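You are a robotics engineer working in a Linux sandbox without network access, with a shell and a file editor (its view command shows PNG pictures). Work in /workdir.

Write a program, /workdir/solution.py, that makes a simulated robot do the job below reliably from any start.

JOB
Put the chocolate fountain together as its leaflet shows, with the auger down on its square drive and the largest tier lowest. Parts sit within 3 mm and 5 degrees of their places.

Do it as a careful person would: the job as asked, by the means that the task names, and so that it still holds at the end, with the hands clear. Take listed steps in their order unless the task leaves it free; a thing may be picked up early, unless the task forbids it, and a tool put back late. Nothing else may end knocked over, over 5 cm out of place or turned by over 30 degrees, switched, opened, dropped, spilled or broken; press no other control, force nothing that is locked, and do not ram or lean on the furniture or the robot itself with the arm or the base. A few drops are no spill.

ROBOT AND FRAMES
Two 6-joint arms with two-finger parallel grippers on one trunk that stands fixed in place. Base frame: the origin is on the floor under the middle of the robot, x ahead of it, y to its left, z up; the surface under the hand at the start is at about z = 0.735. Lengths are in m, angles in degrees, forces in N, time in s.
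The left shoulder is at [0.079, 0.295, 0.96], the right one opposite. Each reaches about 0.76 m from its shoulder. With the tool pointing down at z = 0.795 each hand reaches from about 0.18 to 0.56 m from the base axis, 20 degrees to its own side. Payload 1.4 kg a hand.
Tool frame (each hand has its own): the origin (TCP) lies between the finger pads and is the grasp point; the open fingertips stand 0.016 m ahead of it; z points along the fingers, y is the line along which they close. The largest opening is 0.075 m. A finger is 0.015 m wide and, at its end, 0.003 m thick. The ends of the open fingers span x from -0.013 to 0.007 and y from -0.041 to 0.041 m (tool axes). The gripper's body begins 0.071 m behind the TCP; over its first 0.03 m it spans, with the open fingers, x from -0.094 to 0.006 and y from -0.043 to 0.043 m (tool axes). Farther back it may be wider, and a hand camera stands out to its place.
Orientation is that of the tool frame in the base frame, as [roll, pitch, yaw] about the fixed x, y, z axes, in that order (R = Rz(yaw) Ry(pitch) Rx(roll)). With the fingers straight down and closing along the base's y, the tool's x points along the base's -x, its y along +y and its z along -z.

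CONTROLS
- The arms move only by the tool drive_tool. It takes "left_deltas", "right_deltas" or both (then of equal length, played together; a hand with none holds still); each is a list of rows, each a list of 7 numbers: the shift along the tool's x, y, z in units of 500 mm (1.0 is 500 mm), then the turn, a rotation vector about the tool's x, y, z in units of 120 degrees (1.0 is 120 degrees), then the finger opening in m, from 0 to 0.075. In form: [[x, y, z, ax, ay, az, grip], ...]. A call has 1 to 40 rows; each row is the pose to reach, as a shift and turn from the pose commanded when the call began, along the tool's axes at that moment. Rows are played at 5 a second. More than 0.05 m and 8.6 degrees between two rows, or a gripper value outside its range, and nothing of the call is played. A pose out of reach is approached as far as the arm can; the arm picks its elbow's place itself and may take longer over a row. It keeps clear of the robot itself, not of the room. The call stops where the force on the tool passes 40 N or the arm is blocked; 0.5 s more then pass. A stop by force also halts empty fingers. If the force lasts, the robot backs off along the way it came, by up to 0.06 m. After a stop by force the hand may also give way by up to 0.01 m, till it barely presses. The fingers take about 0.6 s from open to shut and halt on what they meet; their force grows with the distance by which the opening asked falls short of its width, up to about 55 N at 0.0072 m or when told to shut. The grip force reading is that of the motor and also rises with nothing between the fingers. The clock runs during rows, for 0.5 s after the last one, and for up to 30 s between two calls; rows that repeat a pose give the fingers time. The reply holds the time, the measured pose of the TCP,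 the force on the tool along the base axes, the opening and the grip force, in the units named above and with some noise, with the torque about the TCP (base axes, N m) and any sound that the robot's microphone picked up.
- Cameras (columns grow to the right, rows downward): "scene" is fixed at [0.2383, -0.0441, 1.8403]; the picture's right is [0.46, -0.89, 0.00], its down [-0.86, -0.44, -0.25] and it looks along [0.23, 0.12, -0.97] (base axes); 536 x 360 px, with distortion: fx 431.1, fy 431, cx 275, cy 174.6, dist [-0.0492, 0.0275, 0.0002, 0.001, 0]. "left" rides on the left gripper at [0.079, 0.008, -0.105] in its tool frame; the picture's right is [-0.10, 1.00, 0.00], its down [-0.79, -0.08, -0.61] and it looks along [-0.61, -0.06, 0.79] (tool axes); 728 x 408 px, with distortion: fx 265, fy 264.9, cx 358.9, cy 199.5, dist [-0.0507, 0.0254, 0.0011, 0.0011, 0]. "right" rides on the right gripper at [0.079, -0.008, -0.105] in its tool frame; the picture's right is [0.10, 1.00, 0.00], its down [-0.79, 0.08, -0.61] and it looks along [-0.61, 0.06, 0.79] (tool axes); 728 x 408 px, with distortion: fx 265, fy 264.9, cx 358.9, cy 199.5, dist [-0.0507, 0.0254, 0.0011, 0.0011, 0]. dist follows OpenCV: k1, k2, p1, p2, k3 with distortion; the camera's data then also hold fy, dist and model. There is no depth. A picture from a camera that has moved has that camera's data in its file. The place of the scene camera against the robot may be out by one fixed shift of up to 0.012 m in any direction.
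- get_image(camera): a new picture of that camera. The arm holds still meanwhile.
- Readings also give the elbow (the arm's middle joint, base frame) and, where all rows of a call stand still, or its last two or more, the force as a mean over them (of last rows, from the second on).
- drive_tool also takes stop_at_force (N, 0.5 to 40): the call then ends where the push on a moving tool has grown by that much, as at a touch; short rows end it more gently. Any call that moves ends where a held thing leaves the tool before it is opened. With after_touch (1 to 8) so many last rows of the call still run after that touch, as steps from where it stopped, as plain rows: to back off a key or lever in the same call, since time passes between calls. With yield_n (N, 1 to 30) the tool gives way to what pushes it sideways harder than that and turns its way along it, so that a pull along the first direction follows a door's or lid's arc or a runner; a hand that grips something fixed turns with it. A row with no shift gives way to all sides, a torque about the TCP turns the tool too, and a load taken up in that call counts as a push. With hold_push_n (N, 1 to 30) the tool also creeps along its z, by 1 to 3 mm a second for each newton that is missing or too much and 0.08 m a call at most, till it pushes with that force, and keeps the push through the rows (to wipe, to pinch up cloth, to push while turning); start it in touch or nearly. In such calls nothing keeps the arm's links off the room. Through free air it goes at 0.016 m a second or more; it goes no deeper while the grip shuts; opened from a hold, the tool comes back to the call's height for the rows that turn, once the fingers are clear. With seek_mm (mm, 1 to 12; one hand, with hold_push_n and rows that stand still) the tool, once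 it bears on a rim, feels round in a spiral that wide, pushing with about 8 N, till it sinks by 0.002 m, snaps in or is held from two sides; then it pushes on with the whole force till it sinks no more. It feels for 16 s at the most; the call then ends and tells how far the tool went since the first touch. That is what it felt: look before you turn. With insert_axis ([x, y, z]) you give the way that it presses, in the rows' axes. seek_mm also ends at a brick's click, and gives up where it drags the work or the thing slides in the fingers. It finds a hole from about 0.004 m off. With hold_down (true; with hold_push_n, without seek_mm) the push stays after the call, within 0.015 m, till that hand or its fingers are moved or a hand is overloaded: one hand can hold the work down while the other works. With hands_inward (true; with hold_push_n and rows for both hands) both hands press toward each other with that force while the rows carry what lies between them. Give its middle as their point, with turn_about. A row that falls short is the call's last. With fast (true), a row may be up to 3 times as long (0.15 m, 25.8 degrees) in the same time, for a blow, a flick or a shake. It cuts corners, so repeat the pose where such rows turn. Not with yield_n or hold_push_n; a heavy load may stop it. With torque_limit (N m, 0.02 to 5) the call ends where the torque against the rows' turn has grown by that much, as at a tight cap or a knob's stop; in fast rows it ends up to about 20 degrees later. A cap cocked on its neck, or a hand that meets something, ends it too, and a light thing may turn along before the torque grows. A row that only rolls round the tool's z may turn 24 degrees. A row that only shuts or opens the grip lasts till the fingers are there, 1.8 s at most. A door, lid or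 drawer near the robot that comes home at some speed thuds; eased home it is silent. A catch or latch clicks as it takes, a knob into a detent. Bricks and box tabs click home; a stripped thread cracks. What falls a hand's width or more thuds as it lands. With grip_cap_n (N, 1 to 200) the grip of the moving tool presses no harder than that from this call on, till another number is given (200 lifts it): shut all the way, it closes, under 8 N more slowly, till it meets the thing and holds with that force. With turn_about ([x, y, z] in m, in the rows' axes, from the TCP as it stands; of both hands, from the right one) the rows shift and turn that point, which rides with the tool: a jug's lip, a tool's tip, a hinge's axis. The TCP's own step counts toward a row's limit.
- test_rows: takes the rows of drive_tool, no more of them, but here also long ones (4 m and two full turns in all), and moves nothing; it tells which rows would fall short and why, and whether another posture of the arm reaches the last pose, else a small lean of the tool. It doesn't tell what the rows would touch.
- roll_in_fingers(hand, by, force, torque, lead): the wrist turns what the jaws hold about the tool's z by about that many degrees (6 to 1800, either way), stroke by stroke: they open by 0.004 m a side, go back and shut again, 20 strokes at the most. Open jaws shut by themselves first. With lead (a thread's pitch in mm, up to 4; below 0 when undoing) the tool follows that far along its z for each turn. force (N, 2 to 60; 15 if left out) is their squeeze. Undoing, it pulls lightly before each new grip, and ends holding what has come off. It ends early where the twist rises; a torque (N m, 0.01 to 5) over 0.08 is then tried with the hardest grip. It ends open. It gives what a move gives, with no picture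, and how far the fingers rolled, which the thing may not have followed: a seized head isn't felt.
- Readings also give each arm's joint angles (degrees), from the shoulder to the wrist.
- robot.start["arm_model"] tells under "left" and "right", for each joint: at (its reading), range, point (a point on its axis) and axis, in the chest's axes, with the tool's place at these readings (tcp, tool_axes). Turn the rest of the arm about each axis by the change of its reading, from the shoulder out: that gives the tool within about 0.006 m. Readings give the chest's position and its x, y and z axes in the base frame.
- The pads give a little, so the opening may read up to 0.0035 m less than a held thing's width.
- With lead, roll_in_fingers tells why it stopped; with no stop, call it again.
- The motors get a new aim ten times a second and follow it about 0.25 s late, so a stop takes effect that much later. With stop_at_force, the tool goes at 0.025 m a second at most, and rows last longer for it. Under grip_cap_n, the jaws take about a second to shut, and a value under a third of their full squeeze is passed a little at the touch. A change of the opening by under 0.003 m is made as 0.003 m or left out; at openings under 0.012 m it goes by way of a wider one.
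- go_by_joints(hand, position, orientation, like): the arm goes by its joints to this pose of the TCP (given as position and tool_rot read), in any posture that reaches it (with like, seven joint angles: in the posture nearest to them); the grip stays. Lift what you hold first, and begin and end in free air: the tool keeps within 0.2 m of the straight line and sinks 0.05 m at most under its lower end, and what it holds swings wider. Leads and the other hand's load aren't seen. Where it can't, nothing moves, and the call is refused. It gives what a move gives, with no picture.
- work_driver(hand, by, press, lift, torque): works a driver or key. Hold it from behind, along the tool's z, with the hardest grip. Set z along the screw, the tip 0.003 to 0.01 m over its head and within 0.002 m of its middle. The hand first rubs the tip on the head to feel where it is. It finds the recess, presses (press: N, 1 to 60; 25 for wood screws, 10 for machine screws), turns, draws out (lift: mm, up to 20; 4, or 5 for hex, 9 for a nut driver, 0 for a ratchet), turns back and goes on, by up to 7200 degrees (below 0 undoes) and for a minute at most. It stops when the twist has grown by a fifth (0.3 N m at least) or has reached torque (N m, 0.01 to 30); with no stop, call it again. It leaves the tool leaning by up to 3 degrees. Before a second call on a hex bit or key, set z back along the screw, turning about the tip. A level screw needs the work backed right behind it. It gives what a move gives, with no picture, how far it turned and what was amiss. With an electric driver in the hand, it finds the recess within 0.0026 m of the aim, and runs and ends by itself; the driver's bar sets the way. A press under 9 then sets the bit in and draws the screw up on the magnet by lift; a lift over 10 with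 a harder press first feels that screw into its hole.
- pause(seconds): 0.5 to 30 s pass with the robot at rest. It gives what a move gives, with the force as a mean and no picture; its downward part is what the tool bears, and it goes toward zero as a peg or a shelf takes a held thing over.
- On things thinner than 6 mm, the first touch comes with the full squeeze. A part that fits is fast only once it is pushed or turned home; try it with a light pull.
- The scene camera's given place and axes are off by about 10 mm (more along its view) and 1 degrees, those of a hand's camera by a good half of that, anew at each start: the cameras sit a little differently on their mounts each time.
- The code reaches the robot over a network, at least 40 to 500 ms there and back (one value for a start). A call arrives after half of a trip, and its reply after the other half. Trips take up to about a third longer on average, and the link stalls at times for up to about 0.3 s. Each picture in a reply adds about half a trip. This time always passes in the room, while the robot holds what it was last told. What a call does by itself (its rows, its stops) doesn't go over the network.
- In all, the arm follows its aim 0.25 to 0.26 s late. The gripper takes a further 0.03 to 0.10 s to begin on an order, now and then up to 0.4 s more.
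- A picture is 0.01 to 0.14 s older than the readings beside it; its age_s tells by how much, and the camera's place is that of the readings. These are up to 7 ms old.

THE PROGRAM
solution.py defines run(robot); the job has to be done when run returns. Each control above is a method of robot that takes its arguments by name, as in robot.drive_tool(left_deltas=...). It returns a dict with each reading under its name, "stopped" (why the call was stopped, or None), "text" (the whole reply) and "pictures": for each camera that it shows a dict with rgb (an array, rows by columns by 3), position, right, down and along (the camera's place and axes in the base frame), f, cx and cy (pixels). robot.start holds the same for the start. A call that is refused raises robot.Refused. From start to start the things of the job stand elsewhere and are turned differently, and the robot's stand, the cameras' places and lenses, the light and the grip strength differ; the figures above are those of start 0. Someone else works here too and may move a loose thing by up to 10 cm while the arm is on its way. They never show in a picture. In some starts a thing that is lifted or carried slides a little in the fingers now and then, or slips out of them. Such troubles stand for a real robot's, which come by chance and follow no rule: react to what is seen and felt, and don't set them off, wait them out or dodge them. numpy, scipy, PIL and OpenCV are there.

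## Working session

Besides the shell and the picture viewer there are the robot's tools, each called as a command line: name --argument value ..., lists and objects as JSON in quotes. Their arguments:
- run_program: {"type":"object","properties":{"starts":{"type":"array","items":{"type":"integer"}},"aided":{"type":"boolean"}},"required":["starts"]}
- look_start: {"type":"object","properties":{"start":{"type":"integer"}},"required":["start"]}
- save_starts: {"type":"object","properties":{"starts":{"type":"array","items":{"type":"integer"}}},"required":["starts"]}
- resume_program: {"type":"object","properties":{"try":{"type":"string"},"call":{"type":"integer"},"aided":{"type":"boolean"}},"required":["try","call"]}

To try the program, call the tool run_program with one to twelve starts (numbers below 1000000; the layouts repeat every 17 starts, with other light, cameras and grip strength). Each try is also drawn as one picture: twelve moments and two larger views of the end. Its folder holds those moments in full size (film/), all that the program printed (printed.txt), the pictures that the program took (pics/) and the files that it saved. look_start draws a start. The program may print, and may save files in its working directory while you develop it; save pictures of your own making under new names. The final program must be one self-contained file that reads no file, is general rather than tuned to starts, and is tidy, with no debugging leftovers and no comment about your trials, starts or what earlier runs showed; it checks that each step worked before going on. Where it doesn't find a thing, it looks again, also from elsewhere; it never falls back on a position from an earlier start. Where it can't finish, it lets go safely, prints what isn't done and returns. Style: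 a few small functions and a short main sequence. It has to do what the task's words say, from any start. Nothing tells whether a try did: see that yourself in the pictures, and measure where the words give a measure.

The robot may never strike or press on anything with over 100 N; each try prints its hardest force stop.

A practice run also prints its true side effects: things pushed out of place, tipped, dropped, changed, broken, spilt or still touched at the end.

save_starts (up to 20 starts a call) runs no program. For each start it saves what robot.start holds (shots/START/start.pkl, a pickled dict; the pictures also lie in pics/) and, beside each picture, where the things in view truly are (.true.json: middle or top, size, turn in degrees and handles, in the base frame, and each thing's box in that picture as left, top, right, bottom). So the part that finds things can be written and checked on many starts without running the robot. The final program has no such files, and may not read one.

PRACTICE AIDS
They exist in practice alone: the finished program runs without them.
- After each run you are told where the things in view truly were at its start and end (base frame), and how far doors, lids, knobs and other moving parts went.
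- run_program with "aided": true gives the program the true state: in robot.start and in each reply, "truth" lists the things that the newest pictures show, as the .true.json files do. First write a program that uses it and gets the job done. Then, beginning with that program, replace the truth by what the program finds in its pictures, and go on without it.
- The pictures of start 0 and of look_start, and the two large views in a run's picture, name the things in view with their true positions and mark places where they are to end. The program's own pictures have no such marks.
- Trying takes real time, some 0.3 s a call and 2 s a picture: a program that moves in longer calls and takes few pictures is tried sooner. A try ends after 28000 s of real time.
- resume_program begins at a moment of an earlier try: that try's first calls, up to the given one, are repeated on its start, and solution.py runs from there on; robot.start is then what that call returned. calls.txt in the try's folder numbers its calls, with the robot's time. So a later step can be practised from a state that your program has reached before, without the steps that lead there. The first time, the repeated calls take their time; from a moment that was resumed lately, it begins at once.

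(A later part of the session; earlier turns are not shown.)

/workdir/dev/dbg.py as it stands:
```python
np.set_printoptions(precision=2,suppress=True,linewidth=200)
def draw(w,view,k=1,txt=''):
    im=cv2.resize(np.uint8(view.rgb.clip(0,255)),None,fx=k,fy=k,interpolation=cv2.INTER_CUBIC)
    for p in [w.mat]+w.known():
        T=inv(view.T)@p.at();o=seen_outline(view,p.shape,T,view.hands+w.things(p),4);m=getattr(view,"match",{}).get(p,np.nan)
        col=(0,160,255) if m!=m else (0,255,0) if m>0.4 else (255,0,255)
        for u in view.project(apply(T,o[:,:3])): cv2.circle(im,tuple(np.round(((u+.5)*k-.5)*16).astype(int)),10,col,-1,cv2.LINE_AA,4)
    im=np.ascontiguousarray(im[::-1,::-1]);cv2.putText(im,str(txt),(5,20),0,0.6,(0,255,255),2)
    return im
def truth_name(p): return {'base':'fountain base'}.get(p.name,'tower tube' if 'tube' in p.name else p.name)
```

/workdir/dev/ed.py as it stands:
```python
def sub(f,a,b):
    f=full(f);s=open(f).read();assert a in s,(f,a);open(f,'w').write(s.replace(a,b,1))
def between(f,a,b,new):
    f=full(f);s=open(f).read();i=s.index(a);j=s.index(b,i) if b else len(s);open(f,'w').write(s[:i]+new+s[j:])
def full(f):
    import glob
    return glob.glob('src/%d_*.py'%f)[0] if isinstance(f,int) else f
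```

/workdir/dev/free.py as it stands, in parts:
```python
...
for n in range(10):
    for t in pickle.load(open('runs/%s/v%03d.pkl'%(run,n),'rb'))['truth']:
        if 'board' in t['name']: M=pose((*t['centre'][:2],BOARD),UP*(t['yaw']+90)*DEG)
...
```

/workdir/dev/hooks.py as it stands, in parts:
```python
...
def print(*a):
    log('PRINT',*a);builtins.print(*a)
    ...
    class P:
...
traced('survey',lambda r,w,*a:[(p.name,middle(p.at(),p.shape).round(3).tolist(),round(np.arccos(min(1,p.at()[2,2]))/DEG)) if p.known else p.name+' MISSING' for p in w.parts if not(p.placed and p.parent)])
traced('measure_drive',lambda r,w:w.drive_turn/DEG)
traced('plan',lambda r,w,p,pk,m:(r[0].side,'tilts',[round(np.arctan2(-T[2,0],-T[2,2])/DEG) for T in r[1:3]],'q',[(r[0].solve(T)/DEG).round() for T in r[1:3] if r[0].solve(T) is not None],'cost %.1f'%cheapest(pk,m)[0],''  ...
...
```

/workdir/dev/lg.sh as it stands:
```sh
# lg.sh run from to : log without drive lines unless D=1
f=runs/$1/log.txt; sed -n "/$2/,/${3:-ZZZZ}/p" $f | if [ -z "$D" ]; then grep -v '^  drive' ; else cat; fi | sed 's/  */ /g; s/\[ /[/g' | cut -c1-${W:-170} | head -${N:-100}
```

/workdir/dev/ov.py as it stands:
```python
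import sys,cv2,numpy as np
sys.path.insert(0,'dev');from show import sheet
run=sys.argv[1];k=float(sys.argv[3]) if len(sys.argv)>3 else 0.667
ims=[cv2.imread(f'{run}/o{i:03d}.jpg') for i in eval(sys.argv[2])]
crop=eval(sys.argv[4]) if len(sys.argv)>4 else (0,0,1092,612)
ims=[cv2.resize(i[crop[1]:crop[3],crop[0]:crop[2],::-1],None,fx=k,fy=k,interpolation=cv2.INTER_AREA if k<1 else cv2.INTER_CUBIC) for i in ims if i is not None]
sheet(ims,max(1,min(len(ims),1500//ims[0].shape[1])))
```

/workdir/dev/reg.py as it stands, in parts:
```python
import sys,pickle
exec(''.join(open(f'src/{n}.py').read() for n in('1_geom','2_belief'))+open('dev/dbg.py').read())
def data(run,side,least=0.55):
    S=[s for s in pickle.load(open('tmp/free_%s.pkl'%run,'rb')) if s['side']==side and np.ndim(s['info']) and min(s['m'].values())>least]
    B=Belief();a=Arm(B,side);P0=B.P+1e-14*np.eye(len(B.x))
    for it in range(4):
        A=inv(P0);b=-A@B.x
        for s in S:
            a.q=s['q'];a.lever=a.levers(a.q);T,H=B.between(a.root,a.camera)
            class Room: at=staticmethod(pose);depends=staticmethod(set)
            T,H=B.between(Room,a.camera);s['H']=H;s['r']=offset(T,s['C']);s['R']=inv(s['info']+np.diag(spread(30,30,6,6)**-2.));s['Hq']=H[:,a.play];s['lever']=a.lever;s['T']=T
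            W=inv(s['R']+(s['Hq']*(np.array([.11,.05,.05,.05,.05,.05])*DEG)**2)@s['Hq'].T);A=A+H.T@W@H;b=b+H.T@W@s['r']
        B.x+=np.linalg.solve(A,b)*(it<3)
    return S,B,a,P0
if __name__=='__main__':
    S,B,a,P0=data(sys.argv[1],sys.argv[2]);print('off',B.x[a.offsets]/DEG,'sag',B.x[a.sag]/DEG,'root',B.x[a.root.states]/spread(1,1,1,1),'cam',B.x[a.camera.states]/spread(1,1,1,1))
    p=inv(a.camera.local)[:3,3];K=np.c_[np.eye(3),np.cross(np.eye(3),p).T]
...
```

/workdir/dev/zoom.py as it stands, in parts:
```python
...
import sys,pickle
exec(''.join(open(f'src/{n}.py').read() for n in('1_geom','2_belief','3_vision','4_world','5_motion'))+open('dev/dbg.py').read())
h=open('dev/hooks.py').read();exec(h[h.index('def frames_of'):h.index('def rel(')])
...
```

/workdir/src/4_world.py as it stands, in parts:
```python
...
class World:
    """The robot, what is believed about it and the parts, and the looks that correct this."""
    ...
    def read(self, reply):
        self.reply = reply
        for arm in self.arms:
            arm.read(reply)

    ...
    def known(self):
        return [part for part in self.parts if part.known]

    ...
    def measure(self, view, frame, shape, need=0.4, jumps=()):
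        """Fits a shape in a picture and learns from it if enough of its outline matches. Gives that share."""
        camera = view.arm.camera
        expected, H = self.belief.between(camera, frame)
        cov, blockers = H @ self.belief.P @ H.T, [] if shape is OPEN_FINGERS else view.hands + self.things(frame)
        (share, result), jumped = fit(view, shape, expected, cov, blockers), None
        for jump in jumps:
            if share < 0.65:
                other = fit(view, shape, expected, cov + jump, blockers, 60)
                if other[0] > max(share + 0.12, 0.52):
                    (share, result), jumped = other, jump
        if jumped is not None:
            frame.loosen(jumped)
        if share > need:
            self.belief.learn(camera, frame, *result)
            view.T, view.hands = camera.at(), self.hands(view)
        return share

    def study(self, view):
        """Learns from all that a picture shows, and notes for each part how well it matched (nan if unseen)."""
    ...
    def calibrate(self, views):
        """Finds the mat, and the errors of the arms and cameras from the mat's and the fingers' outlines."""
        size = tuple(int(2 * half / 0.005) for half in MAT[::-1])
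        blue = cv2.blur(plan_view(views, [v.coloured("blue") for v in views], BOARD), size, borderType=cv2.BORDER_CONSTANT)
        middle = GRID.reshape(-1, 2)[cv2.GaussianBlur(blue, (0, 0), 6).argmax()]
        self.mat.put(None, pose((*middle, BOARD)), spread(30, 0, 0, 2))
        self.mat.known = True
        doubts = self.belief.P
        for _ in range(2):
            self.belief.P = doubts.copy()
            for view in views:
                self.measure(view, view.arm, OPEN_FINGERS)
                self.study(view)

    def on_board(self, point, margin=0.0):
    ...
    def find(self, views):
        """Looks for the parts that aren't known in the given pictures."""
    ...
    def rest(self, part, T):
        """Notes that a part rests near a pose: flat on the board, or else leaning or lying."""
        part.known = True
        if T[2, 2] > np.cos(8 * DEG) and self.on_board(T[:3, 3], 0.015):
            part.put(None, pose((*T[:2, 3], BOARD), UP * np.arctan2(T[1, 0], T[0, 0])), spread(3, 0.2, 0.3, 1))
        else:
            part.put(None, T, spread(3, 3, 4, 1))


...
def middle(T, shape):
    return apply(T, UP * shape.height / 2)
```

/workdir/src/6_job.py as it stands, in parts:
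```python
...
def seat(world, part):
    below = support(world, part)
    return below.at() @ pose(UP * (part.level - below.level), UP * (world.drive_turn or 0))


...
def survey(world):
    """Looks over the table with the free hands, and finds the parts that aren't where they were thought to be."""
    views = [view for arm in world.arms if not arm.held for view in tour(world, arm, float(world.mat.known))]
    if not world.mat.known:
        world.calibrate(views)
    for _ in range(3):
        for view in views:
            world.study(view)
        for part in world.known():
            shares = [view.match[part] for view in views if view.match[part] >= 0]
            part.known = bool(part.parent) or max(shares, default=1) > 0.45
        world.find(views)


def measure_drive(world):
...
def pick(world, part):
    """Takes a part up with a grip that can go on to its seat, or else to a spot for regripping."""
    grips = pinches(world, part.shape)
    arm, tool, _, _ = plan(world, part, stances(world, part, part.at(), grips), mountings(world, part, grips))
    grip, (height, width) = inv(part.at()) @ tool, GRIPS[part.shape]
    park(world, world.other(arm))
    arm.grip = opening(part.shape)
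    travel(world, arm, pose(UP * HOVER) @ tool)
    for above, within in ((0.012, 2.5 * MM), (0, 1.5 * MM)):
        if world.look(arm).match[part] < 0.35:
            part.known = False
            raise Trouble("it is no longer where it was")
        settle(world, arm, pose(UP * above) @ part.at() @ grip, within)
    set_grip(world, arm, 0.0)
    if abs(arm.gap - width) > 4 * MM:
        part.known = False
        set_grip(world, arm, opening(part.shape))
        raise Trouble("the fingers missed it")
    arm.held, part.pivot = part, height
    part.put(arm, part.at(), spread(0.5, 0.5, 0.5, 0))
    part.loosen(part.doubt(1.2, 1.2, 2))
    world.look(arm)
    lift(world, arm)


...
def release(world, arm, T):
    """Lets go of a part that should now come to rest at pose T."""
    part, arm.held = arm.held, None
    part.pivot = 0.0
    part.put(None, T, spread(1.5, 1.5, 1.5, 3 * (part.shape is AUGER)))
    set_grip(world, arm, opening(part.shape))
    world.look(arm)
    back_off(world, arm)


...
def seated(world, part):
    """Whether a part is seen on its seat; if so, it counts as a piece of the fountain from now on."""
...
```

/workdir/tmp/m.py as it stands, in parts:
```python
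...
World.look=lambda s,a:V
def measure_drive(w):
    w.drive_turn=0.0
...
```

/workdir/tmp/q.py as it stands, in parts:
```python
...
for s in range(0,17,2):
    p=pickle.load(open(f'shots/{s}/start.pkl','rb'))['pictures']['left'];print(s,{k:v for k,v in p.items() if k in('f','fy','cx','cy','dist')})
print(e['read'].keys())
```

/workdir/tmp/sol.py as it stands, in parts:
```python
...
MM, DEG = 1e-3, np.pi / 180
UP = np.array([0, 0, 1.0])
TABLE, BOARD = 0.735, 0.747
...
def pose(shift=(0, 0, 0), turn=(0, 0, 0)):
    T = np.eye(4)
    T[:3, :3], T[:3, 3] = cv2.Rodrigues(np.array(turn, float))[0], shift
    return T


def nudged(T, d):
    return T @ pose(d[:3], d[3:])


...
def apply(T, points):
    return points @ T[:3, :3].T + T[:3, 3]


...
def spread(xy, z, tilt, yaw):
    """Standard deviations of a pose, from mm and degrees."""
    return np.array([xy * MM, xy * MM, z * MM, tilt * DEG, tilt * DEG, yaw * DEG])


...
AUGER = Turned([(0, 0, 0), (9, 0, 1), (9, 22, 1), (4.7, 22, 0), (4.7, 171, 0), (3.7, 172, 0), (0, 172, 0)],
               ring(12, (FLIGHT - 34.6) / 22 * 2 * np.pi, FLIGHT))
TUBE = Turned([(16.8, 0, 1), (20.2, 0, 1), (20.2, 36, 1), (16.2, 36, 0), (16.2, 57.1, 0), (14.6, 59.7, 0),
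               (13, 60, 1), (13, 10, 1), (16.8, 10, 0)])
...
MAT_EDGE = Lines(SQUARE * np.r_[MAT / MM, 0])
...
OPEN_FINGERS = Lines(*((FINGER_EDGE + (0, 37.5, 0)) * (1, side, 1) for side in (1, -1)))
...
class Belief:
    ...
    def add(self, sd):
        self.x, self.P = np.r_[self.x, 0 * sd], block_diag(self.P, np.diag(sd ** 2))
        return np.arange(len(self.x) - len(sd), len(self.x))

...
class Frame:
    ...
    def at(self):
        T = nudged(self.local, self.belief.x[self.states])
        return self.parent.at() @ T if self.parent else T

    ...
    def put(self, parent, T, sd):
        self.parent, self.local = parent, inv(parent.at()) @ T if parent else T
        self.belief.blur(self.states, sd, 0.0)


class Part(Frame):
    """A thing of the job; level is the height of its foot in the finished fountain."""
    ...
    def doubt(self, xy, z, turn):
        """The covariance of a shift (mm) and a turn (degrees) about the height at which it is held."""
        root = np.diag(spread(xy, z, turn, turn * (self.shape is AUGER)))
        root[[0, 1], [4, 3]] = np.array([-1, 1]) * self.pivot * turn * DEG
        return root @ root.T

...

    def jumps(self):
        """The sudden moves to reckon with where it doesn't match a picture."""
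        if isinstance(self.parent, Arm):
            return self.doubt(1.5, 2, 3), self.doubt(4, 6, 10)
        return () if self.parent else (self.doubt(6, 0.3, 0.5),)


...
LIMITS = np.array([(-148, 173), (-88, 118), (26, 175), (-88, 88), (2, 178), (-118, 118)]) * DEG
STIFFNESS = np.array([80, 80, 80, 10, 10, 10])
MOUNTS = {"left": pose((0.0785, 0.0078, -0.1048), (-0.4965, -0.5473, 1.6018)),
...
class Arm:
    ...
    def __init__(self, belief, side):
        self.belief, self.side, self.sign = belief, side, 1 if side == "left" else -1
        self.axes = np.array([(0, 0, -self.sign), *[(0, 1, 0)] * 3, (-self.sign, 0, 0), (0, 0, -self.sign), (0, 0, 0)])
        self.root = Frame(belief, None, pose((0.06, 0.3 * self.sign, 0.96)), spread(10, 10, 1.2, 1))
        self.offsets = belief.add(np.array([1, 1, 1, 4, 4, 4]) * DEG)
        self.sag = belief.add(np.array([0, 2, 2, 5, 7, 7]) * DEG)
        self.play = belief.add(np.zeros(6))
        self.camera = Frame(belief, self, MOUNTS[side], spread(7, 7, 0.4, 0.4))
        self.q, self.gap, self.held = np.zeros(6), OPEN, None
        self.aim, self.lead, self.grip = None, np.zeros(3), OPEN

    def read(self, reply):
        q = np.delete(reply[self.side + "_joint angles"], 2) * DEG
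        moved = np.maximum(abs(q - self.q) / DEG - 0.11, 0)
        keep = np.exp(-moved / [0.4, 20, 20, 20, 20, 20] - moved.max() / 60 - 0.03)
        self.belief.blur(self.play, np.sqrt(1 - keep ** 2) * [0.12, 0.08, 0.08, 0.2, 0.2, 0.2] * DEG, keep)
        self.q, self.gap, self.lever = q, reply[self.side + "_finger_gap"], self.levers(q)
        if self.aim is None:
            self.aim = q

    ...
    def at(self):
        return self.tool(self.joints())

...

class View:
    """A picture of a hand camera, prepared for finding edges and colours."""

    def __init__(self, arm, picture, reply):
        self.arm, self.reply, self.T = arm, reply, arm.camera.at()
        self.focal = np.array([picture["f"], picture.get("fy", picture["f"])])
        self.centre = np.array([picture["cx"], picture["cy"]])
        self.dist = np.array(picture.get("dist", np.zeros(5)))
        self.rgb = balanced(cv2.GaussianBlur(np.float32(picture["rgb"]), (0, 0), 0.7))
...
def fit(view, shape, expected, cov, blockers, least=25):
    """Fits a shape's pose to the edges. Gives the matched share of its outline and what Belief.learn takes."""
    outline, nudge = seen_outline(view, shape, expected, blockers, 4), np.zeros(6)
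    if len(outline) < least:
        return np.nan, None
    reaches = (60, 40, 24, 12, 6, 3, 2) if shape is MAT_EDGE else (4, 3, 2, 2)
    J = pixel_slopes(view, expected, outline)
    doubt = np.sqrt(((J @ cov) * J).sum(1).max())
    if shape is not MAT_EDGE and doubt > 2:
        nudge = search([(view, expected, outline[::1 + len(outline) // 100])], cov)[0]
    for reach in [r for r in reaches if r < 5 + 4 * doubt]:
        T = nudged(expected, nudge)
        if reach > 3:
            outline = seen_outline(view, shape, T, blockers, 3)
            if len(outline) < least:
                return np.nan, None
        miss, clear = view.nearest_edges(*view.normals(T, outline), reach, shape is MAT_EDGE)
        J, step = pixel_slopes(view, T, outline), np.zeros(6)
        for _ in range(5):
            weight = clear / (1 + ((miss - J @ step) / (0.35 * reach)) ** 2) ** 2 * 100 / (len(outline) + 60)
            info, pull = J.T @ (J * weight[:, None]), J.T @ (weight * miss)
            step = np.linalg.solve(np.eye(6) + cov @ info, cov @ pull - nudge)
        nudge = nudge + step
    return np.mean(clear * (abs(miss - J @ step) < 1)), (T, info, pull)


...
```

View /workdir/tmp/a.png

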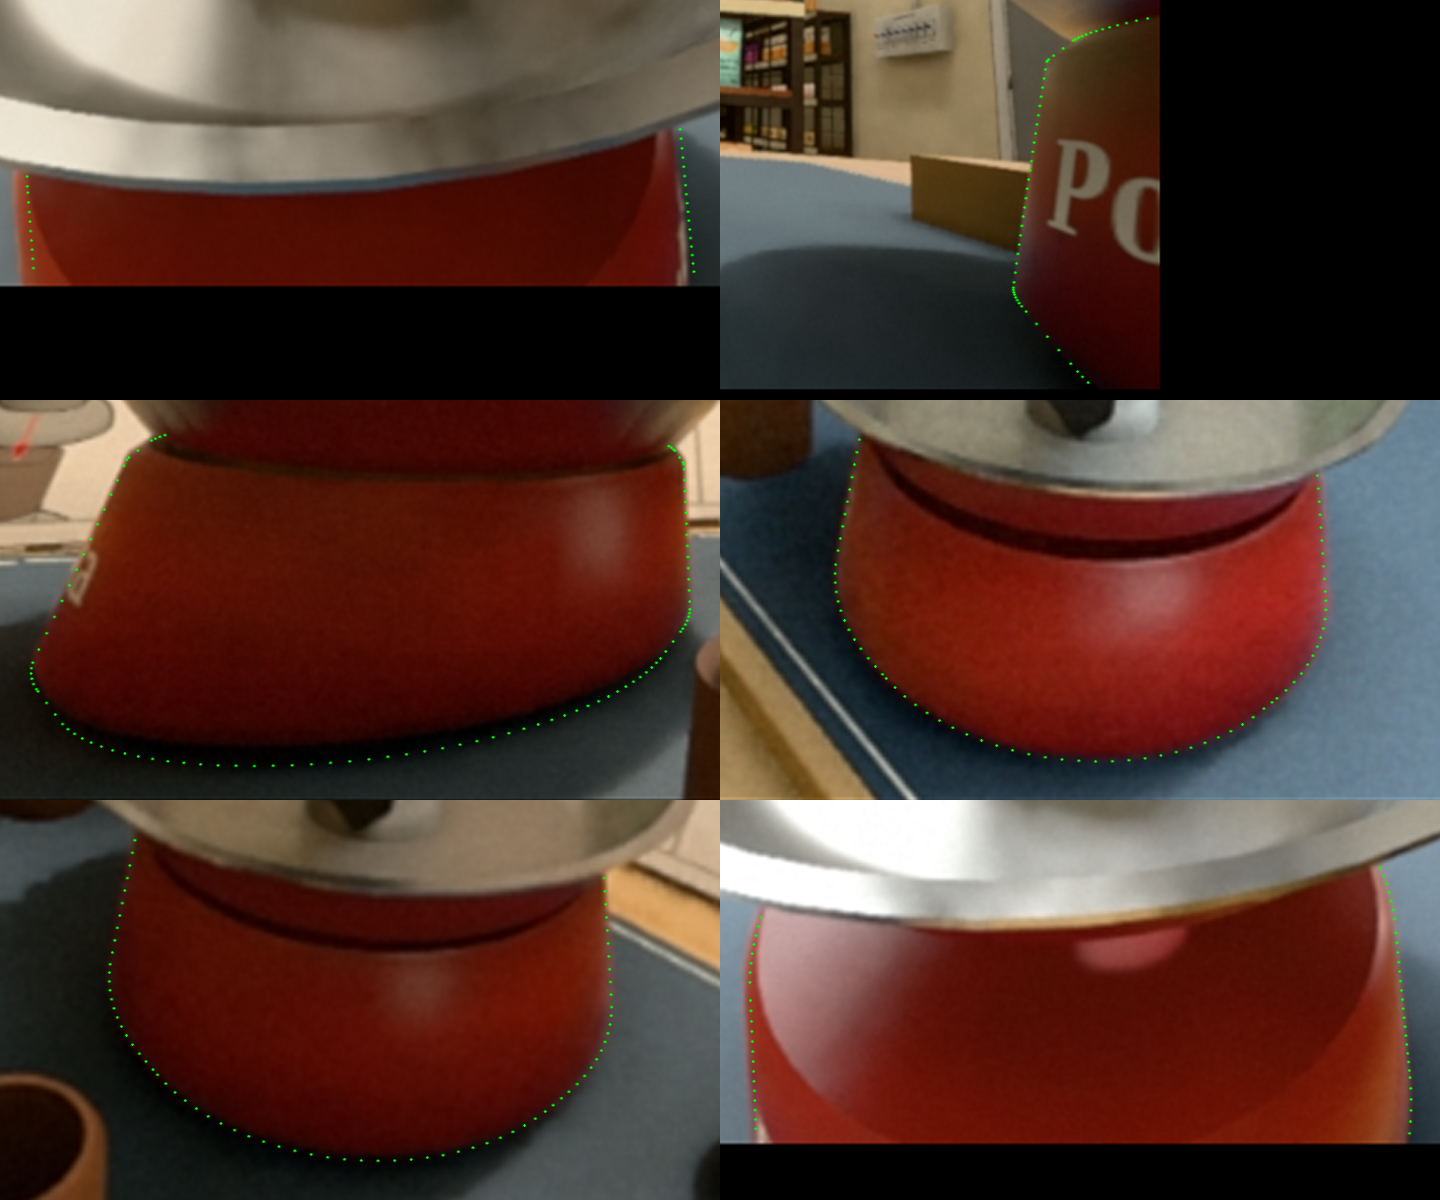

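```bash
cd /workdir && export OMP_NUM_THREADS=1 OPENBLAS_NUM_THREADS=1; grep -n "fountain base" runs/012_start26/log.txt runs/012_start33/log.txt | head; D=1 N=14 W=220 bash dev/lg.sh 012_start26 'look 12 ' ; sed -i 's/S,B,a,P0=data(sys.argv\[1\],sys.argv\[2\]);/S,B,a,P0=data(sys.argv[1],sys.argv[2],-1);/' dev/reg.py; for r in 26 33; do for s in left right; do python3 dev/reg.py 012_start$r $s | sed 's/  */ /g; s/\[ /[/g' | awk '$1<22 || $1=="off"' | grep -v '^[0-9] ' ; done; done
```

```text
runs/012_start26/log.txt:2:      TRUTH fountain base (0.381, -0.086, 0.787) 0 -90.0
runs/012_start33/log.txt:2:      TRUTH fountain base (0.491, -0.133, 0.787) 0 -178.0
 look 12 l c30 basi:84 mat:73 d [-0.2 0. -0.1] basin@[39.1 362.9 -50.3] t[0.3 0.1] dh[0. -0.1 0.4 -0.1 0.2]
 drive l t67/97 [405 280 826] e [-4.5 0.5 -4.3] L [0. 0. 0.] F [0 1 -2] g39.1/56 T[420 276 818]/1 
 look 13 l c32 basi:76 d [0. 0. 0.] basin@[34.2 363.4 5.3] t[1.2 -0.1] dh[0. 0.1 -0. 0.1 -0.1]
PLACE left c32 rt99
PLAN basin c32 rt99
 = plan ('left', 'tilts', [34, 35], 'q', [array([5., 9., 138., 0., 93., 4.]), array([52., 36., 100., 10., 91., 2.])], 'cost 1.6', '')
 drive l t74/108 [370 -77 860] e [-1.9 2.3 -4.4] L [0. 0. 0.] F [1 -4 -2] g39.1/56 basin@[-2.1 2.8 39.5] t[0.3 -1.5] T[377 -86 852]/1 
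 drive r t77/112 [266 -185 927] e [1.8 -1.2 0.8] L [0. 0. 0.] F [1 0 1] g75.0/0 T[377 -86 851]/1 
 look 14 l c35 basi:72 medi:96 smal:60 mat:78 d [-2. -1.7 -0.3] basin@[-3.9 1.5 37.6] t[0.6 -1.2] dh[-0. -0. -0. -0.1 -0. ]
 look 15 r c36 base:70 basi:59 lowe:88 uppe:85 crow:66 mat:94 d [-0.7 -0.3 -0.5] basin@[-5.1 -1.9 37.4] t[0.6 -1.2] dh[0. 0. -0. 0. 0.]
DESCEND left c36 rt116
 drive l t80/120 [373 -75 856] e [-0.6 1.5 -1.7] L [0. 0. 0.] F [0 0 -2] g39.1/56 basin@[-0.8 1.7 35.7] t[0.5 -0.6] T[380 -83 849]/1 
 drive l t83/124 [372 -75 854] e [-1.7 1.1 -3.5] L [0.3 -0.7 0. ] F [-2 3 -3] g39.1/56 basin@[-1.9 1.3 33.8] t[0.6 -0.5] T[381 -82 848]/1 
 drive l t85/127 [372 -75 855] e [-1.1 1.4 -2.5] L [1.1 -1.2 0. ] F [-1 0 -1] g39.1/56 basin@[-1.3 1.6 34.9] t[0.6 -0.6] T[381 -82 849]/1 
off [0.01 -0.34 0.51 3.13 -0.57 1.2 ] sag [-0. 2.2 0.4 3.71 5.38 1.34] root [15.7 3.1 -3.87 -0.05 -0.99 -0.01] cam [-0.36 7.13 6.89 0.14 0.3 0.23]
10 [5 7 138 -4 93 2] tcp res [0.3 1.3 0.4] sd [0.4 0.3 0.2] aim-q [0.2 0.1 0.2 -0.1 0.5 0.3] 0.86
11 [5 18 141 -17 93 2] tcp res [-0.1 0.6 0. ] sd [0.1 0.1 0.1] aim-q [0.1 0.2 0. 0.2 0.1 0.1] 0.82
12 [6 20 141 -20 94 2] tcp res [-0.5 0.1 -0.4] sd [28.1 33. 11.6] aim-q [-0.1 0.2 0.1 0. -0.2 -0.1] 1.6 0.74
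13 [6 8 137 -3 94 2] tcp res [-0.5 0.1 -0.5] sd [25.6 32.8 17.8] aim-q [0. -0.7 -0.6 -1. 0. 0.1] 1.6 0.79
14 [52 32 95 16 92 0] tcp res [-1.8 1.5 0.6] sd [0.4 0.6 0.3] aim-q [-0.1 -1.2 -0.2 -1.4 -0.2 0.2] 1.6 0.49
16 [52 35 99 7 91 0] tcp res [-0.4 -1. 0.4] sd [0.2 0.2 0.2] aim-q [0.1 -0.3 -0.3 -1.4 0.3 -0.1] 1.6 0.51
18 [52 35 99 6 91 0] tcp res [-0.9 -0.8 -0.1] sd [0.1 0.1 0.1] aim-q [0.1 -0.2 -0.3 -0.5 0.3 0. ] 0.55
19 [52 21 104 15 91 0] tcp res [-0.1 -0.9 0.5] sd [0.2 0.1 0.2] aim-q [-0.1 -0.3 -0.1 0.6 -0.2 -0. ] 0.67
21 [64 42 66 65 104 -103] tcp res [1.3 1. -0.3] sd [0.2 0.2 0.1] aim-q [0.3 0.3 0.7 -0.5 0.4 -0. ] 0.73
off [-0.11 -0.17 0.14 -0.39 -0.97 1.64] sag [0. 1.46 -0.31 3.92 8.79 -0.21] root [-2.13 -2.33 -1.83 0.03 -0.94 -0.11] cam [-5.51 -1.19 -2.48 -0.71 -0.4 -0.24]
15 [20 -36 150 25 74 -18] tcp res [-0.1 -0.8 0.3] sd [0.5 0.3 0.3] aim-q [0.3 -0.2 0.3 0. -0.1 0.2] 0.56
17 [20 -36 150 25 74 -18] tcp res [0.1 -1.1 -0.3] sd [0.5 0.3 0.3] aim-q [0.3 -0.1 0.3 0. -0. 0.2] 0.52
20 [20 -36 150 25 74 -18] tcp res [-0.1 -0.9 -0.3] sd [0.4 0.3 0.3] aim-q [0.3 -0.1 0.3 0. -0. 0.2] 0.53
off [-0.18 -0.15 0.81 2.77 -1.35 1.52] sag [0. 1.3 0.81 3.46 10.28 0.84] root [15.39 3.57 -0.62 -0.11 -1.15 0.18] cam [-4.91 -3.32 7.12 -1.01 0.26 0.23]
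10 [10 25 116 -5 91 -3] tcp res [0. 0.8 0.8] sd [0.2 0.2 0.1] aim-q [-0.3 0.5 0. -0.4 -0.1 -0. ] 0.68
11 [10 33 118 -14 91 -2] tcp res [-0.3 -0. 0.1] sd [0.1 0.1 0.1] aim-q [0. 0.2 0.2 -0.5 0. -0.1] 0.79
12 [10 35 118 -17 91 -2] tcp res [0. 0. 1.] sd [29.1 32.8 10. ] aim-q [-0.1 0.2 -0. -0.2 -0.2 -0.1] 1.6 0.68
13 [10 26 116 -4 91 -2] tcp res [-1. -0.1 -0.8] sd [0.5 0.3 0.7] aim-q [-0. -1.1 -0.4 -1.4 -0. -0. ] 1.6 0.66
14 [46 53 59 26 88 -5] tcp res [-1.9 -0.9 -0.7] sd [0.2 0.2 0.2] aim-q [-0. -0.2 -1.3 -1.2 -0. -0.2] 1.6 0.00
16 [46 56 63 19 87 -5] tcp res [-0.8 -0.2 -0.7] sd [0.2 0.2 0.4] aim-q [-0.1 -0.4 -0.3 -1.5 -0. 0.2] 1.6 0.00
18 [46 56 63 17 87 -5] tcp res [-0.4 -0.4 -1.3] sd [0.1 0.1 0.1] aim-q [-0.1 -0.3 -0.4 0.1 -0. 0.2] 0.00
19 [45 42 74 20 87 -5] tcp res [-1.1 -1.4 -0.5] sd [0.2 0.1 0.2] aim-q [-0.1 -0.4 0.2 0.4 -0.3 -0.5] 0.35
off [-0.39 0.49 -0.13 -1.12 -2.02 -0.57] sag [0. 1.38 0.34 2.23 7.84 -1.04] root [-5.57 -1.76 0.84 0.03 -1.03 -0.39] cam [-2.26 -4.11 -1.15 -0.64 0.28 0.23]
15 [3 -8 132 20 64 -32] tcp res [0.3 -0.2 -0.3] sd [0.3 0.2 0.2] aim-q [0.1 -0.2 -0. 0.3 -0.4 -0.3] 0.68
17 [3 -8 132 20 64 -32] tcp res [0.3 -0.7 -0.3] sd [0.3 0.2 0.2] aim-q [0. -0.2 -0. 0.3 -0.4 -0.3] 0.54
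20 [3 -8 132 20 64 -32] tcp res [0.3 -0.7 -0.4] sd [0.3 0.2 0.2] aim-q [0. -0.2 -0. 0.3 -0.4 -0.3] 0.53
21 [7 41 70 68 77 98] tcp res [-0.2 1.1 -0.4] sd [0.2 0.3 0.3] aim-q [0.2 0.5 -0.4 0.3 0.2 0.1] 0.72
```

```bash
cd /workdir && export OMP_NUM_THREADS=1 OPENBLAS_NUM_THREADS=1; cp -r src tmp/src012; python3 - <<'E'
exec(open('dev/ed.py').read())
sub(6,"""    arm.held, part.pivot = part, height
    part.put(arm, part.at(), spread(0.5, 0.5, 0.5, 0))
    part.loosen(part.doubt(1.2, 1.2, 2))
""","""    part.take(arm, height)
""")
sub(6,"""    part, arm.held = arm.held, None
    part.pivot = 0.0
    part.put(None, T, spread(1.5, 1.5, 1.5, 3 * (part.shape is AUGER)))
""","""    part = arm.held
    part.leave(T)
""")
sub(2,"""    def jumps(self):""",'''    def take(self, arm, height):
        arm.held, self.pivot = self, height
        self.put(arm, self.at(), spread(0.5, 0.5, 0.5, 0))
        self.loosen(self.doubt(1.2, 1.2, 2))

    def leave(self, T):
        self.parent.held, self.pivot = None, 0.0
        self.put(None, T, spread(1.5, 1.5, 1.5, 3 * (self.shape is AUGER)))

    def jumps(self):''')
E
cat > dev/replay.py <<'E'
# python3 dev/replay.py run last [verbose]: the filter of src over the recorded views
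import sys,os,pickle
exec(''.join(open(f'src/{n}.py').read() for n in('1_geom','2_belief','3_vision','4_world','5_motion','6_job'))+open('dev/dbg.py').read())
exec('def data'+open('dev/reg.py').read().split('def data')[1].split('if __name__')[0])
exec(os.environ.get('X',''))
def replay(run,last,verbose):
    load=lambda n:pickle.load(open('runs/%s/v%03d.pkl'%(run,n),'rb'))
    class R:
        start=load(0)['read']
        def get_image(s,camera): return {'pictures':{camera:s.e['pic']}}
    r=R();w=World(r);TR={};F={s['n']:s for s in pickle.load(open('tmp/free_%s.pkl'%run,'rb'))} if os.path.exists('tmp/free_%s.pkl'%run) else {}
    def snap(n):
        r.e=e=load(n);w.read(e['read'])
        for t in e['truth'] or []: TR[t['name']]=t
        v=w.snap(w.arms[e['side']=='right']);v.n=n;return v
    globals()['tour']=lambda w,a,s:[snap(n+5*(a.side=='right')) for n in range(5)]
    survey(w);E=[];EC=[];SH=[];J=[]
    _l=Part.loosen
    def loosen(p,d):
        if sys._getframe(1).f_code.co_name=='measure': J.append((n,p.name[:4]))
        _l(p,d)
    Part.loosen=loosen
    st=load(10)['state'];tubes=[i for i,p in enumerate(w.parts) if p.shape is TUBE];ps=[w.parts[i] for i in tubes];meta=[(p.name,p.level) for p in ps]
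    for i,m in zip(tubes,meta): w.parts[i]=p=min(ps,key=lambda p:norm(p.at()[:2,3]-st['parts'][i+1][1]['local'][:2,3]));p.name,p.level=m
    for n in range(10,last):
        e=load(n);st=e['state'];later=[];M0=nudged(st['parts'][0][1]['local'],st['x'][st['parts'][0][1]['states']])
        for p,(i,d) in zip(w.parts,st['parts'][1:]):
            T=w.mat.at()@inv(M0)@d['local']
            if i in(1,2) and not p.parent: w.read(e['read']);p.take(w.arms[i-1],d['pivot'])
            elif i in(1,2): p.loosen(p.doubt(.3,.3,.5))
            elif i==0 and isinstance(p.parent,Arm): p.leave(seat(w,p)@pose(turn=UP*np.arctan2(*(inv(seat(w,p))@p.at())[[1,0],0])) if norm(T[:3,3]-seat(w,p)[:3,3])<.01 else T);p.known=d['known']
            elif i>2 and not p.placed:
                if not seated(w,p): J.append((n,'UNSEATED '+p.name,(inv(seat(w,p))@p.at())[:3,3]/MM));p.placed=True;p.put(w.base,seat(w,p)@pose(turn=UP*np.arctan2(*(inv(seat(w,p))@p.at())[[1,0],0])),spread(.5,.3,.3,0))
            elif i==0 and d['known'] and not p.known: w.rest(p,T)
        w.drive_turn=st['w']['drive_turn'];v=snap(n);M=pose((*TR['fountain board']['centre'][:2],BOARD))
        def camerr():
            if n not in F or min(F[n]['m'].values(),default=0)<.5: return np.full(3,np.nan)
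            p=np.array([0,0,.13]);K=np.c_[np.eye(3),np.cross(np.eye(3),p).T]
            if np.trace(K@inv(F[n]['info']+np.eye(6))@K.T)>(1*MM)**2: return np.full(3,np.nan)
            return (apply(M@inv(w.mat.at())@v.arm.camera.at(),p)-apply(F[n]['C'],p))/MM
        c0=camerr();w.study(v);c1=camerr();EC.append((norm(c0),norm(c1)));out=''
        SH+=[m for p,m in v.match.items() if m>=0 and p is not w.auger]
        for a in w.arms:
            if a.held and norm(a.held.at()[:2,3]-w.base.at()[:2,3])<.02:
                c=middle(a.held.at(),a.held.shape);S=seat(w,a.held)[:3,3];ts=[t for t in e['truth'] if t['name']==truth_name(a.held) and norm(t['centre']-c)<.03]
                if ts:
                    err=(c-S*(1,1,0)-ts[0]['centre']+np.array(TR['fountain base']['centre'])*(1,1,0))/MM;h=(a.held.at()[2,3]-S[2])/MM;out='%s h%.0f err %s tilt %.1f/%d'%(a.held.name[:4],h,err.round(1),np.arccos(a.held.at()[2,2])/DEG,ts[0]['tilt'])
                    if h<60 and a is not v.arm: E.append(err)
        if n in verbose:
            print(n,e['side'][0],' '.join('%s:%d'%(p.name[:4],m*100) for p,m in v.match.items() if m>=0),c0.round(1),c1.round(1),out)
            cv2.imwrite('tmp/o1/o%03d.jpg'%n,draw(w,v,1.5,n)[:,:,::-1])
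    Part.loosen=_l;E=np.array(E);EC=np.array(EC);xy=norm(E[:,:2],axis=1)
    print(run,'held rms',np.sqrt((E**2).mean(0)),'xy>1.5: %d of %d, max %.1f'%((xy>1.5).sum(),len(xy),xy.max()),'cam',np.sqrt(np.nanmean(EC**2,0)),'share %.3f'%np.mean(SH),'low',sum(m<.45 for m in SH),'jumps',' '.join(':'.join(map(str,j)) for j in J))
for a in sys.argv[1].split(','): replay('012_start'+a if len(a)<4 else a,int(sys.argv[2]),eval(sys.argv[3]) if len(sys.argv)>3 else [])
E
cat > dev/rp.sh <<'E'
export OMP_NUM_THREADS=1 OPENBLAS_NUM_THREADS=1; cd /workdir
(python3 dev/replay.py 20,23 ${1:-112} > tmp/f1.txt 2>&1 & python3 dev/replay.py 26,33 ${1:-112} > tmp/f2.txt 2>&1; wait); cat tmp/f1.txt tmp/f2.txt | sed 's/  */ /g; s/\[ /[/g' | cut -c1-${W:-420}
E
time bash dev/rp.sh
```

```text
012_start20 held rms [0.6 0.76 0.54] xy>1.5: 0 of 14, max 1.4 cam [1.06 0.74] share 0.829 low 14 jumps 64:base
012_start23 held rms [0.67 1.65 1.09] xy>1.5: 9 of 21, max 3.6 cam [2.61 1.87] share 0.752 low 37 jumps 19:medi 21:medi 27:basi 28:basi 33:basi 34:medi 35:basi 44:basi 48:auge 50:base 50:medi 50:uppe 54:medi 55:basi 62:auge 70:lowe 71:midd 71:uppe 72:midd 72:uppe 77:lowe 78:lowe 80:lowe 88:lowe 89:UNSEATED lower tube:[2.74 2.65 -2.85] 89:larg 97:larg 104:larg 105:uppe 106:larg 111:larg
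012_start26 held rms [0.69 2.2 0.83] xy>1.5: 24 of 32, max 3.7 cam [1.56 1.35] share 0.819 low 6 jumps 15:base 21:crow 30:auge 31:auge 32:auge 33:auge 36:auge 37:auge 45:auge 46:auge 48:auge 49:auge 50:auge 51:auge 52:auge 53:auge 54:auge 55:auge 59:auge 60:auge 61:auge 64:auge 66:auge 67:auge 93:larg
012_start33 held rms [3.11 0.79 0.75] xy>1.5: 12 of 17, max 4.5 cam [1.26 0.9 ] share 0.707 low 66 jumps 27:auge 28:auge 37:base 38:lowe 38:medi 38:smal 40:medi 50:lowe 51:lowe 59:lowe 61:lowe 70:UNSEATED lower tube:[-2.57 -0.84 0.04] 70:crow 88:larg 90:larg 92:larg 94:larg
real	1m46.649s
user	3m26.773s
sys	0m0.736s
```

```bash
cd /workdir && export OMP_NUM_THREADS=1 OPENBLAS_NUM_THREADS=1; python3 - <<'E'
exec(open('dev/ed.py').read())
sub(2,"""        self.sag = belief.add(np.array([0, 2, 2, 5, 7, 7]) * DEG)
""","""        self.sag = belief.add(np.array([0, 0.8, 1, 1.5, 3, 3]) * DEG)
        belief.x[self.sag] = np.array([0, 1.6, 0.2, 3.5, 7.5, 0.5]) * DEG
""")
sub(2,"[0.12, 0.08, 0.08, 0.2, 0.2, 0.2]","PLAY")
sub(2,"STIFFNESS = ","PLAY = np.array([0.15, 0.08, 0.08, 0.15, 0.15, 0.15])\nSTIFFNESS = ")
sub(3,"""    return np.mean(clear * (abs(miss - J @ step) < 1)), (T, info, pull)
""","""    ray = np.r_[inv(T)[:3, 3], 0, 0, 0] * RANGE * (shape is not MAT_EDGE)
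    trust = inv(np.eye(6) + info @ (np.diag(FLOOR ** 2) * (1 if shape is not MAT_EDGE else MF) + np.outer(ray, ray)))
    return np.mean(clear * (abs(miss - J @ step) < 1)), (T, trust @ info, trust @ pull)
""")
sub(3,"class View:","RANGE, FLOOR, MF, JUMP = 0.004, spread(0.25, 0.25, 0.25, 0.25), np.array([1,1,1,.04,.04,.04]), (0.5, 0.2, 0.52)\nclass View:")
sub(4,"if share < 0.65:","if share < JUMP[0]:")
sub(4,"max(share + 0.12, 0.52)","max(share + JUMP[1], JUMP[2])")
sub(4,"spread(3, 0.2, 0.3, 1)","spread(3, 0.15, 0.05, 1)")
sub(4,"""        doubts = self.belief.P
        for _ in range(2):
            self.belief.P = doubts.copy()
            for view in views:
                self.measure(view, view.arm, OPEN_FINGERS)
                self.study(view)
""","""        self.review(views)

    def review(self, views, final=False):
        \"\"\"Studies the pictures of a survey, and forgets the parts that they don't bear out.

        Only the final review of the same pictures lessens the doubts.
        \"\"\"
        doubts = self.belief.P.copy()
        for view in views:
            self.measure(view, view.arm, OPEN_FINGERS)
            self.study(view)
        for part in self.known():
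            shares = [view.match[part] for view in views if view.match[part] >= 0]
            part.known = bool(part.parent) or max(shares, default=1) > 0.45
        if not final:
            self.belief.P = doubts
""")
between(6,"    for _ in range(3):\n        for view in views:","def measure_drive","""    for _ in range(3):
        world.review(views)
        if world.known() == world.parts:
            break
        world.find(views)
    world.review(views, final=True)


""")
E
time bash dev/rp.sh
```

```text
012_start20 held rms [0.54 0.64 0.41] xy>1.5: 0 of 14, max 1.3 cam [0.96 0.61] share 0.835 low 12 jumps 
012_start23 held rms [0.46 0.87 0.9 ] xy>1.5: 0 of 21, max 1.5 cam [2.27 1.23] share 0.788 low 14 jumps 27:basi 71:uppe 80:lowe 97:larg
012_start26 held rms [0.83 1.08 1.12] xy>1.5: 9 of 32, max 2.7 cam [1.38 1.18] share 0.821 low 4 jumps 21:crow 47:auge 61:auge 65:auge 67:auge
012_start33 held rms [0.47 0.52 0.47] xy>1.5: 0 of 17, max 1.2 cam [1.16 0.72] share 0.789 low 17 jumps 50:lowe 51:lowe 61:lowe 88:larg 90:larg 92:larg
real	1m50.040s
user	3m30.381s
sys	0m0.620s
```

```bash
cd /workdir && export OMP_NUM_THREADS=1 OPENBLAS_NUM_THREADS=1; (python3 dev/replay.py 23 93 "list(range(69,93))" > tmp/f1.txt & python3 dev/replay.py 26 50 "list(range(14,50))" > tmp/f2.txt; wait); cat tmp/f1.txt tmp/f2.txt | sed 's/  */ /g; s/\[ /[/g; s/\[nan nan nan\]//g' | cut -c1-150;  python3 dev/ov.py tmp/o1 "[26,27,32,71]" 0.68
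```

```text
69 r basi:68 auge:47 lowe:90 uppe:79 mat:95   
70 r lowe:82 midd:86 mat:97 [-0.2 -2. -2.9] [-0.9 -0.9 -0.7] 
71 r basi:80 lowe:82 midd:69 uppe:85 mat:88 [-0.1 -1.4 -0.6] [-0.6 -0.5 -0.3] 
72 r basi:80 lowe:77 midd:76 uppe:83 mat:90 [-0.5 -0.6 -0.8] [-0.4 -0.3 -0.4] 
73 r basi:25 lowe:92 midd:90 uppe:84 mat:97   
74 r lowe:87   lowe h174 err [1.2 -6. -1.3] tilt 1.4/2
75 l base:85 basi:75 auge:57 lowe:75 medi:74 mat:81   lowe h176 err [2. -5.3 -0. ] tilt 0.7/2
76 r basi:35 auge:19 lowe:82 midd:73 mat:100 [0.7 -2.2 -3.6] [-0.2 -0.4 -2.4] lowe h33 err [-0.5 -1.3 -2.3] tilt 0.5/1
77 l base:85 basi:78 auge:59 lowe:76 medi:74 mat:88 [0.2 -0.5 0.3] [0.1 -0.4 0.2] lowe h34 err [0.2 -1.4 -1.3] tilt 0.4/1
78 r basi:35 auge:37 lowe:64 midd:82 mat:52 [-0.5 -0.5 -3. ] [-0.1 -0.3 -1.9] lowe h7 err [-0.1 0. -0.8] tilt 1.2/3
79 l base:86 basi:77 auge:26 lowe:58 medi:71 mat:90 [0.1 -0.2 0.3] [0.1 -0.1 0.3] lowe h7 err [0. -0.5 -0.7] tilt 0.8/3
80 r basi:33 auge:39 lowe:85 mat:54 [1.1 -0.9 -3.2] [0.7 -0.6 -3.3] lowe h4 err [-1.3 -1.4 -2.7] tilt 1.7/4
81 l base:85 basi:79 auge:31 lowe:59 medi:70 mat:87 [0.4 0. 0.4] [0.3 0.1 0.4] lowe h5 err [-0.7 -0.8 -1.8] tilt 1.6/4
82 r basi:38 auge:35 lowe:84 mat:77   lowe h5 err [-0.6 -0.6 -2.5] tilt 1.2/2
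83 l base:83 basi:78 auge:21 lowe:53 medi:68 mat:89 [0.5 0.2 0.5] [0.5 0.2 0.5] lowe h5 err [-0.5 -0.6 -2.6] tilt 1.0/2
84 r basi:29 auge:33 lowe:83 mat:91 [0.2 -1.4 -3.4] [-0.5 -0. -2.3] lowe h-1 err [-0.4 -0.7 -1.6] tilt 0.8/3
85 l base:88 basi:80 auge:43 lowe:58 medi:67 mat:88 [0.1 -0.1 0.3] [0. -0.1 0.3] lowe h-1 err [-0.1 -1.2 -1.3] tilt 0.8/3
86 r basi:28 auge:38 lowe:76 mat:96 [-0.7 0.2 -2.2] [-0.6 0.1 -2. ] 
87 r basi:35 auge:43 lowe:81 midd:79 uppe:71 mat:94 [1. -2.3 -3.2] [-0.5 -0.3 -2.5] 
88 l base:90 basi:81 auge:61 lowe:67 medi:70 mat:86 [0. -0.6 0.1] [0.1 -0.4 0. ] 
89 r basi:78 larg:85 crow:89 mat:98 [-2.7 -2.7 -3.7] [-0.4 -0.3 -0.3] 
90 r larg:70 crow:73 mat:53 [-0.9 -1.1 -1.7] [0.1 -0.4 -0.1] 
91 r larg:86 crow:78 mat:45   
92 r larg:92 crow:90 mat:89 [-1.2 0.4 -0.4] [-0.9 0.1 0.1] 
012_start23 held rms [0.46 0.96 1.06] xy>1.5: 0 of 14, max 1.5 cam [2.57 1.37] share 0.786 low 14 jumps 27:basi 71:uppe 80:lowe
14 l basi:72 medi:97 smal:61 mat:78   basi h38 err [-0.1 0.9 0.2] tilt 1.3/1
15 r base:58 basi:60 lowe:94 uppe:84 crow:60 mat:94 [0.6 0.9 0.6] [0.5 0. 0.4] basi h38 err [0.3 -0.1 -0.1] tilt 1.4/1
16 l basi:71 medi:95 smal:72 mat:50 [0.1 1.7 -0.7] [-0.1 0.9 0.1] basi h0 err [0.5 -0.4 -0.3] tilt 0.5/0
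17 r base:50 basi:66 lowe:94 uppe:86 crow:62 mat:94 [0.2 0.5 0.9] [0.2 -0.2 0.5] basi h1 err [0.7 -0.5 -0.1] tilt 0.5/0
18 l basi:76 medi:91 smal:70 mat:56 [0.5 0.7 0.6] [0.3 1. 0. ] 
19 l basi:82 auge:42 larg:65 medi:94 smal:76 mat:71 [-0.5 1. -0.5] [-0.1 0.9 0.1] 
20 r base:55 basi:63 lowe:92 uppe:86 crow:61 mat:95 [0.4 -0.3 0.5] [0.4 -0.5 0.3] 
21 l basi:76 auge:46 larg:90 midd:88 uppe:83 smal:86 crow:77 mat:94 [-2.1 0.3 -0.7] [-0.3 1. 0.1] 
22 r auge:61 mat:99   
23 r auge:63 mat:92   
24 r auge:64 mat:96   
25 r auge:56 mat:99   
26 r auge:55 mat:98   auge h33 err [-0.3 -1.6 0.3] tilt 1.2/2
27 l basi:89 auge:64 medi:87 mat:90   auge h33 err [-0.1 -1.3 0.4] tilt 1.2/2
28 r basi:45 auge:53 midd:87 mat:97   auge h18 err [-0.6 -1.1 -0. ] tilt 0.8/0
29 l basi:88 auge:67 medi:87 mat:91   auge h18 err [-0.4 -1.1 0. ] tilt 0.8/0
30 r basi:58 auge:51 midd:88 mat:98   auge h15 err [0.5 0.1 -0.3] tilt 0.4/1
31 l basi:89 auge:68 medi:90 mat:91   auge h16 err [0.1 -1. -0. ] tilt 0.6/1
32 r auge:54 midd:87 mat:95   auge h18 err [0.1 -1.7 0.1] tilt 1.1/1
33 l basi:88 auge:66 medi:89 mat:91   auge h18 err [0. -1.7 0. ] tilt 0.9/1
34 r auge:51 midd:89 mat:95   auge h18 err [0.2 -1.1 -0. ] tilt 1.4/1
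35 l basi:89 auge:67 medi:90 mat:91   auge h18 err [0.2 -1.5 0. ] tilt 1.0/1
36 r auge:53 midd:91 mat:96   auge h18 err [0.1 -0.7 0.2] tilt 1.6/1
37 l basi:89 auge:64 medi:92 mat:90   auge h18 err [-0. -1. 0.2] tilt 1.4/1
38 r auge:51 mat:98   auge h17 err [-0.2 -0.5 -0.3] tilt 1.3/1
39 l basi:88 auge:67 medi:91 mat:91   auge h18 err [-0.1 -1. -0.2] tilt 1.0/1
40 r auge:53 uppe:82 mat:84   auge h18 err [0.2 -0.4 0.3] tilt 2.0/1
41 l basi:88 auge:66 medi:91 mat:91   auge h18 err [0. -0.7 0.2] tilt 1.7/1
42 r auge:52 mat:99   auge h18 err [-0.6 -0.9 0.1] tilt 2.5/1
43 l basi:88 auge:65 medi:91 mat:91   auge h18 err [-0.8 -1.3 0.2] tilt 2.1/1
44 r auge:49 midd:88 mat:96   auge h18 err [-0.5 -1. -0.1] tilt 1.7/1
45 l basi:88 auge:65 medi:92 mat:91   auge h18 err [-0.6 -1.4 -0.1] tilt 1.4/1
46 r auge:45 mat:97   auge h34 err [1.3 1.4 -1. ] tilt 0.9/4
47 l basi:87 auge:73 medi:91 smal:82 mat:76 [0.7 0.3 0.2] [-0.1 0.1 0. ] auge h34 err [0.8 -0.5 -0.9] tilt 3.4/4
48 r auge:55 midd:91 mat:99   auge h17 err [-0.4 -1.3 -0.9] tilt 0.9/1
49 l basi:84 auge:67 medi:88 smal:81 mat:69   auge h17 err [0.1 -1.3 -0.6] tilt 0.9/1
012_start26 held rms [0.42 1.12 0.34] xy>1.5: 3 of 14, max 1.7 cam [1.56 1.29] share 0.846 low 0 jumps 21:crow 47:auge[ WARN:0@0.011] global loadsave.cpp:275 findDecoder imread_('tmp/o1/o026.jpg'): can't open/read file: check file path/integrity
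[ WARN:0@0.011] global loadsave.cpp:275 findDecoder imread_('tmp/o1/o027.jpg'): can't open/read file: check file path/integrity
[ WARN:0@0.011] global loadsave.cpp:275 findDecoder imread_('tmp/o1/o032.jpg'): can't open/read file: check file path/integrity
[ WARN:0@0.011] global loadsave.cpp:275 findDecoder imread_('tmp/o1/o071.jpg'): can't open/read file: check file path/integrity
Traceback (most recent call last):
  File "/workdir/dev/ov.py", line 7, in <module>
    sheet(ims,max(1,min(len(ims),1500//ims[0].shape[1])))
                                       ~~~^^^
IndexError: list index out of range
```

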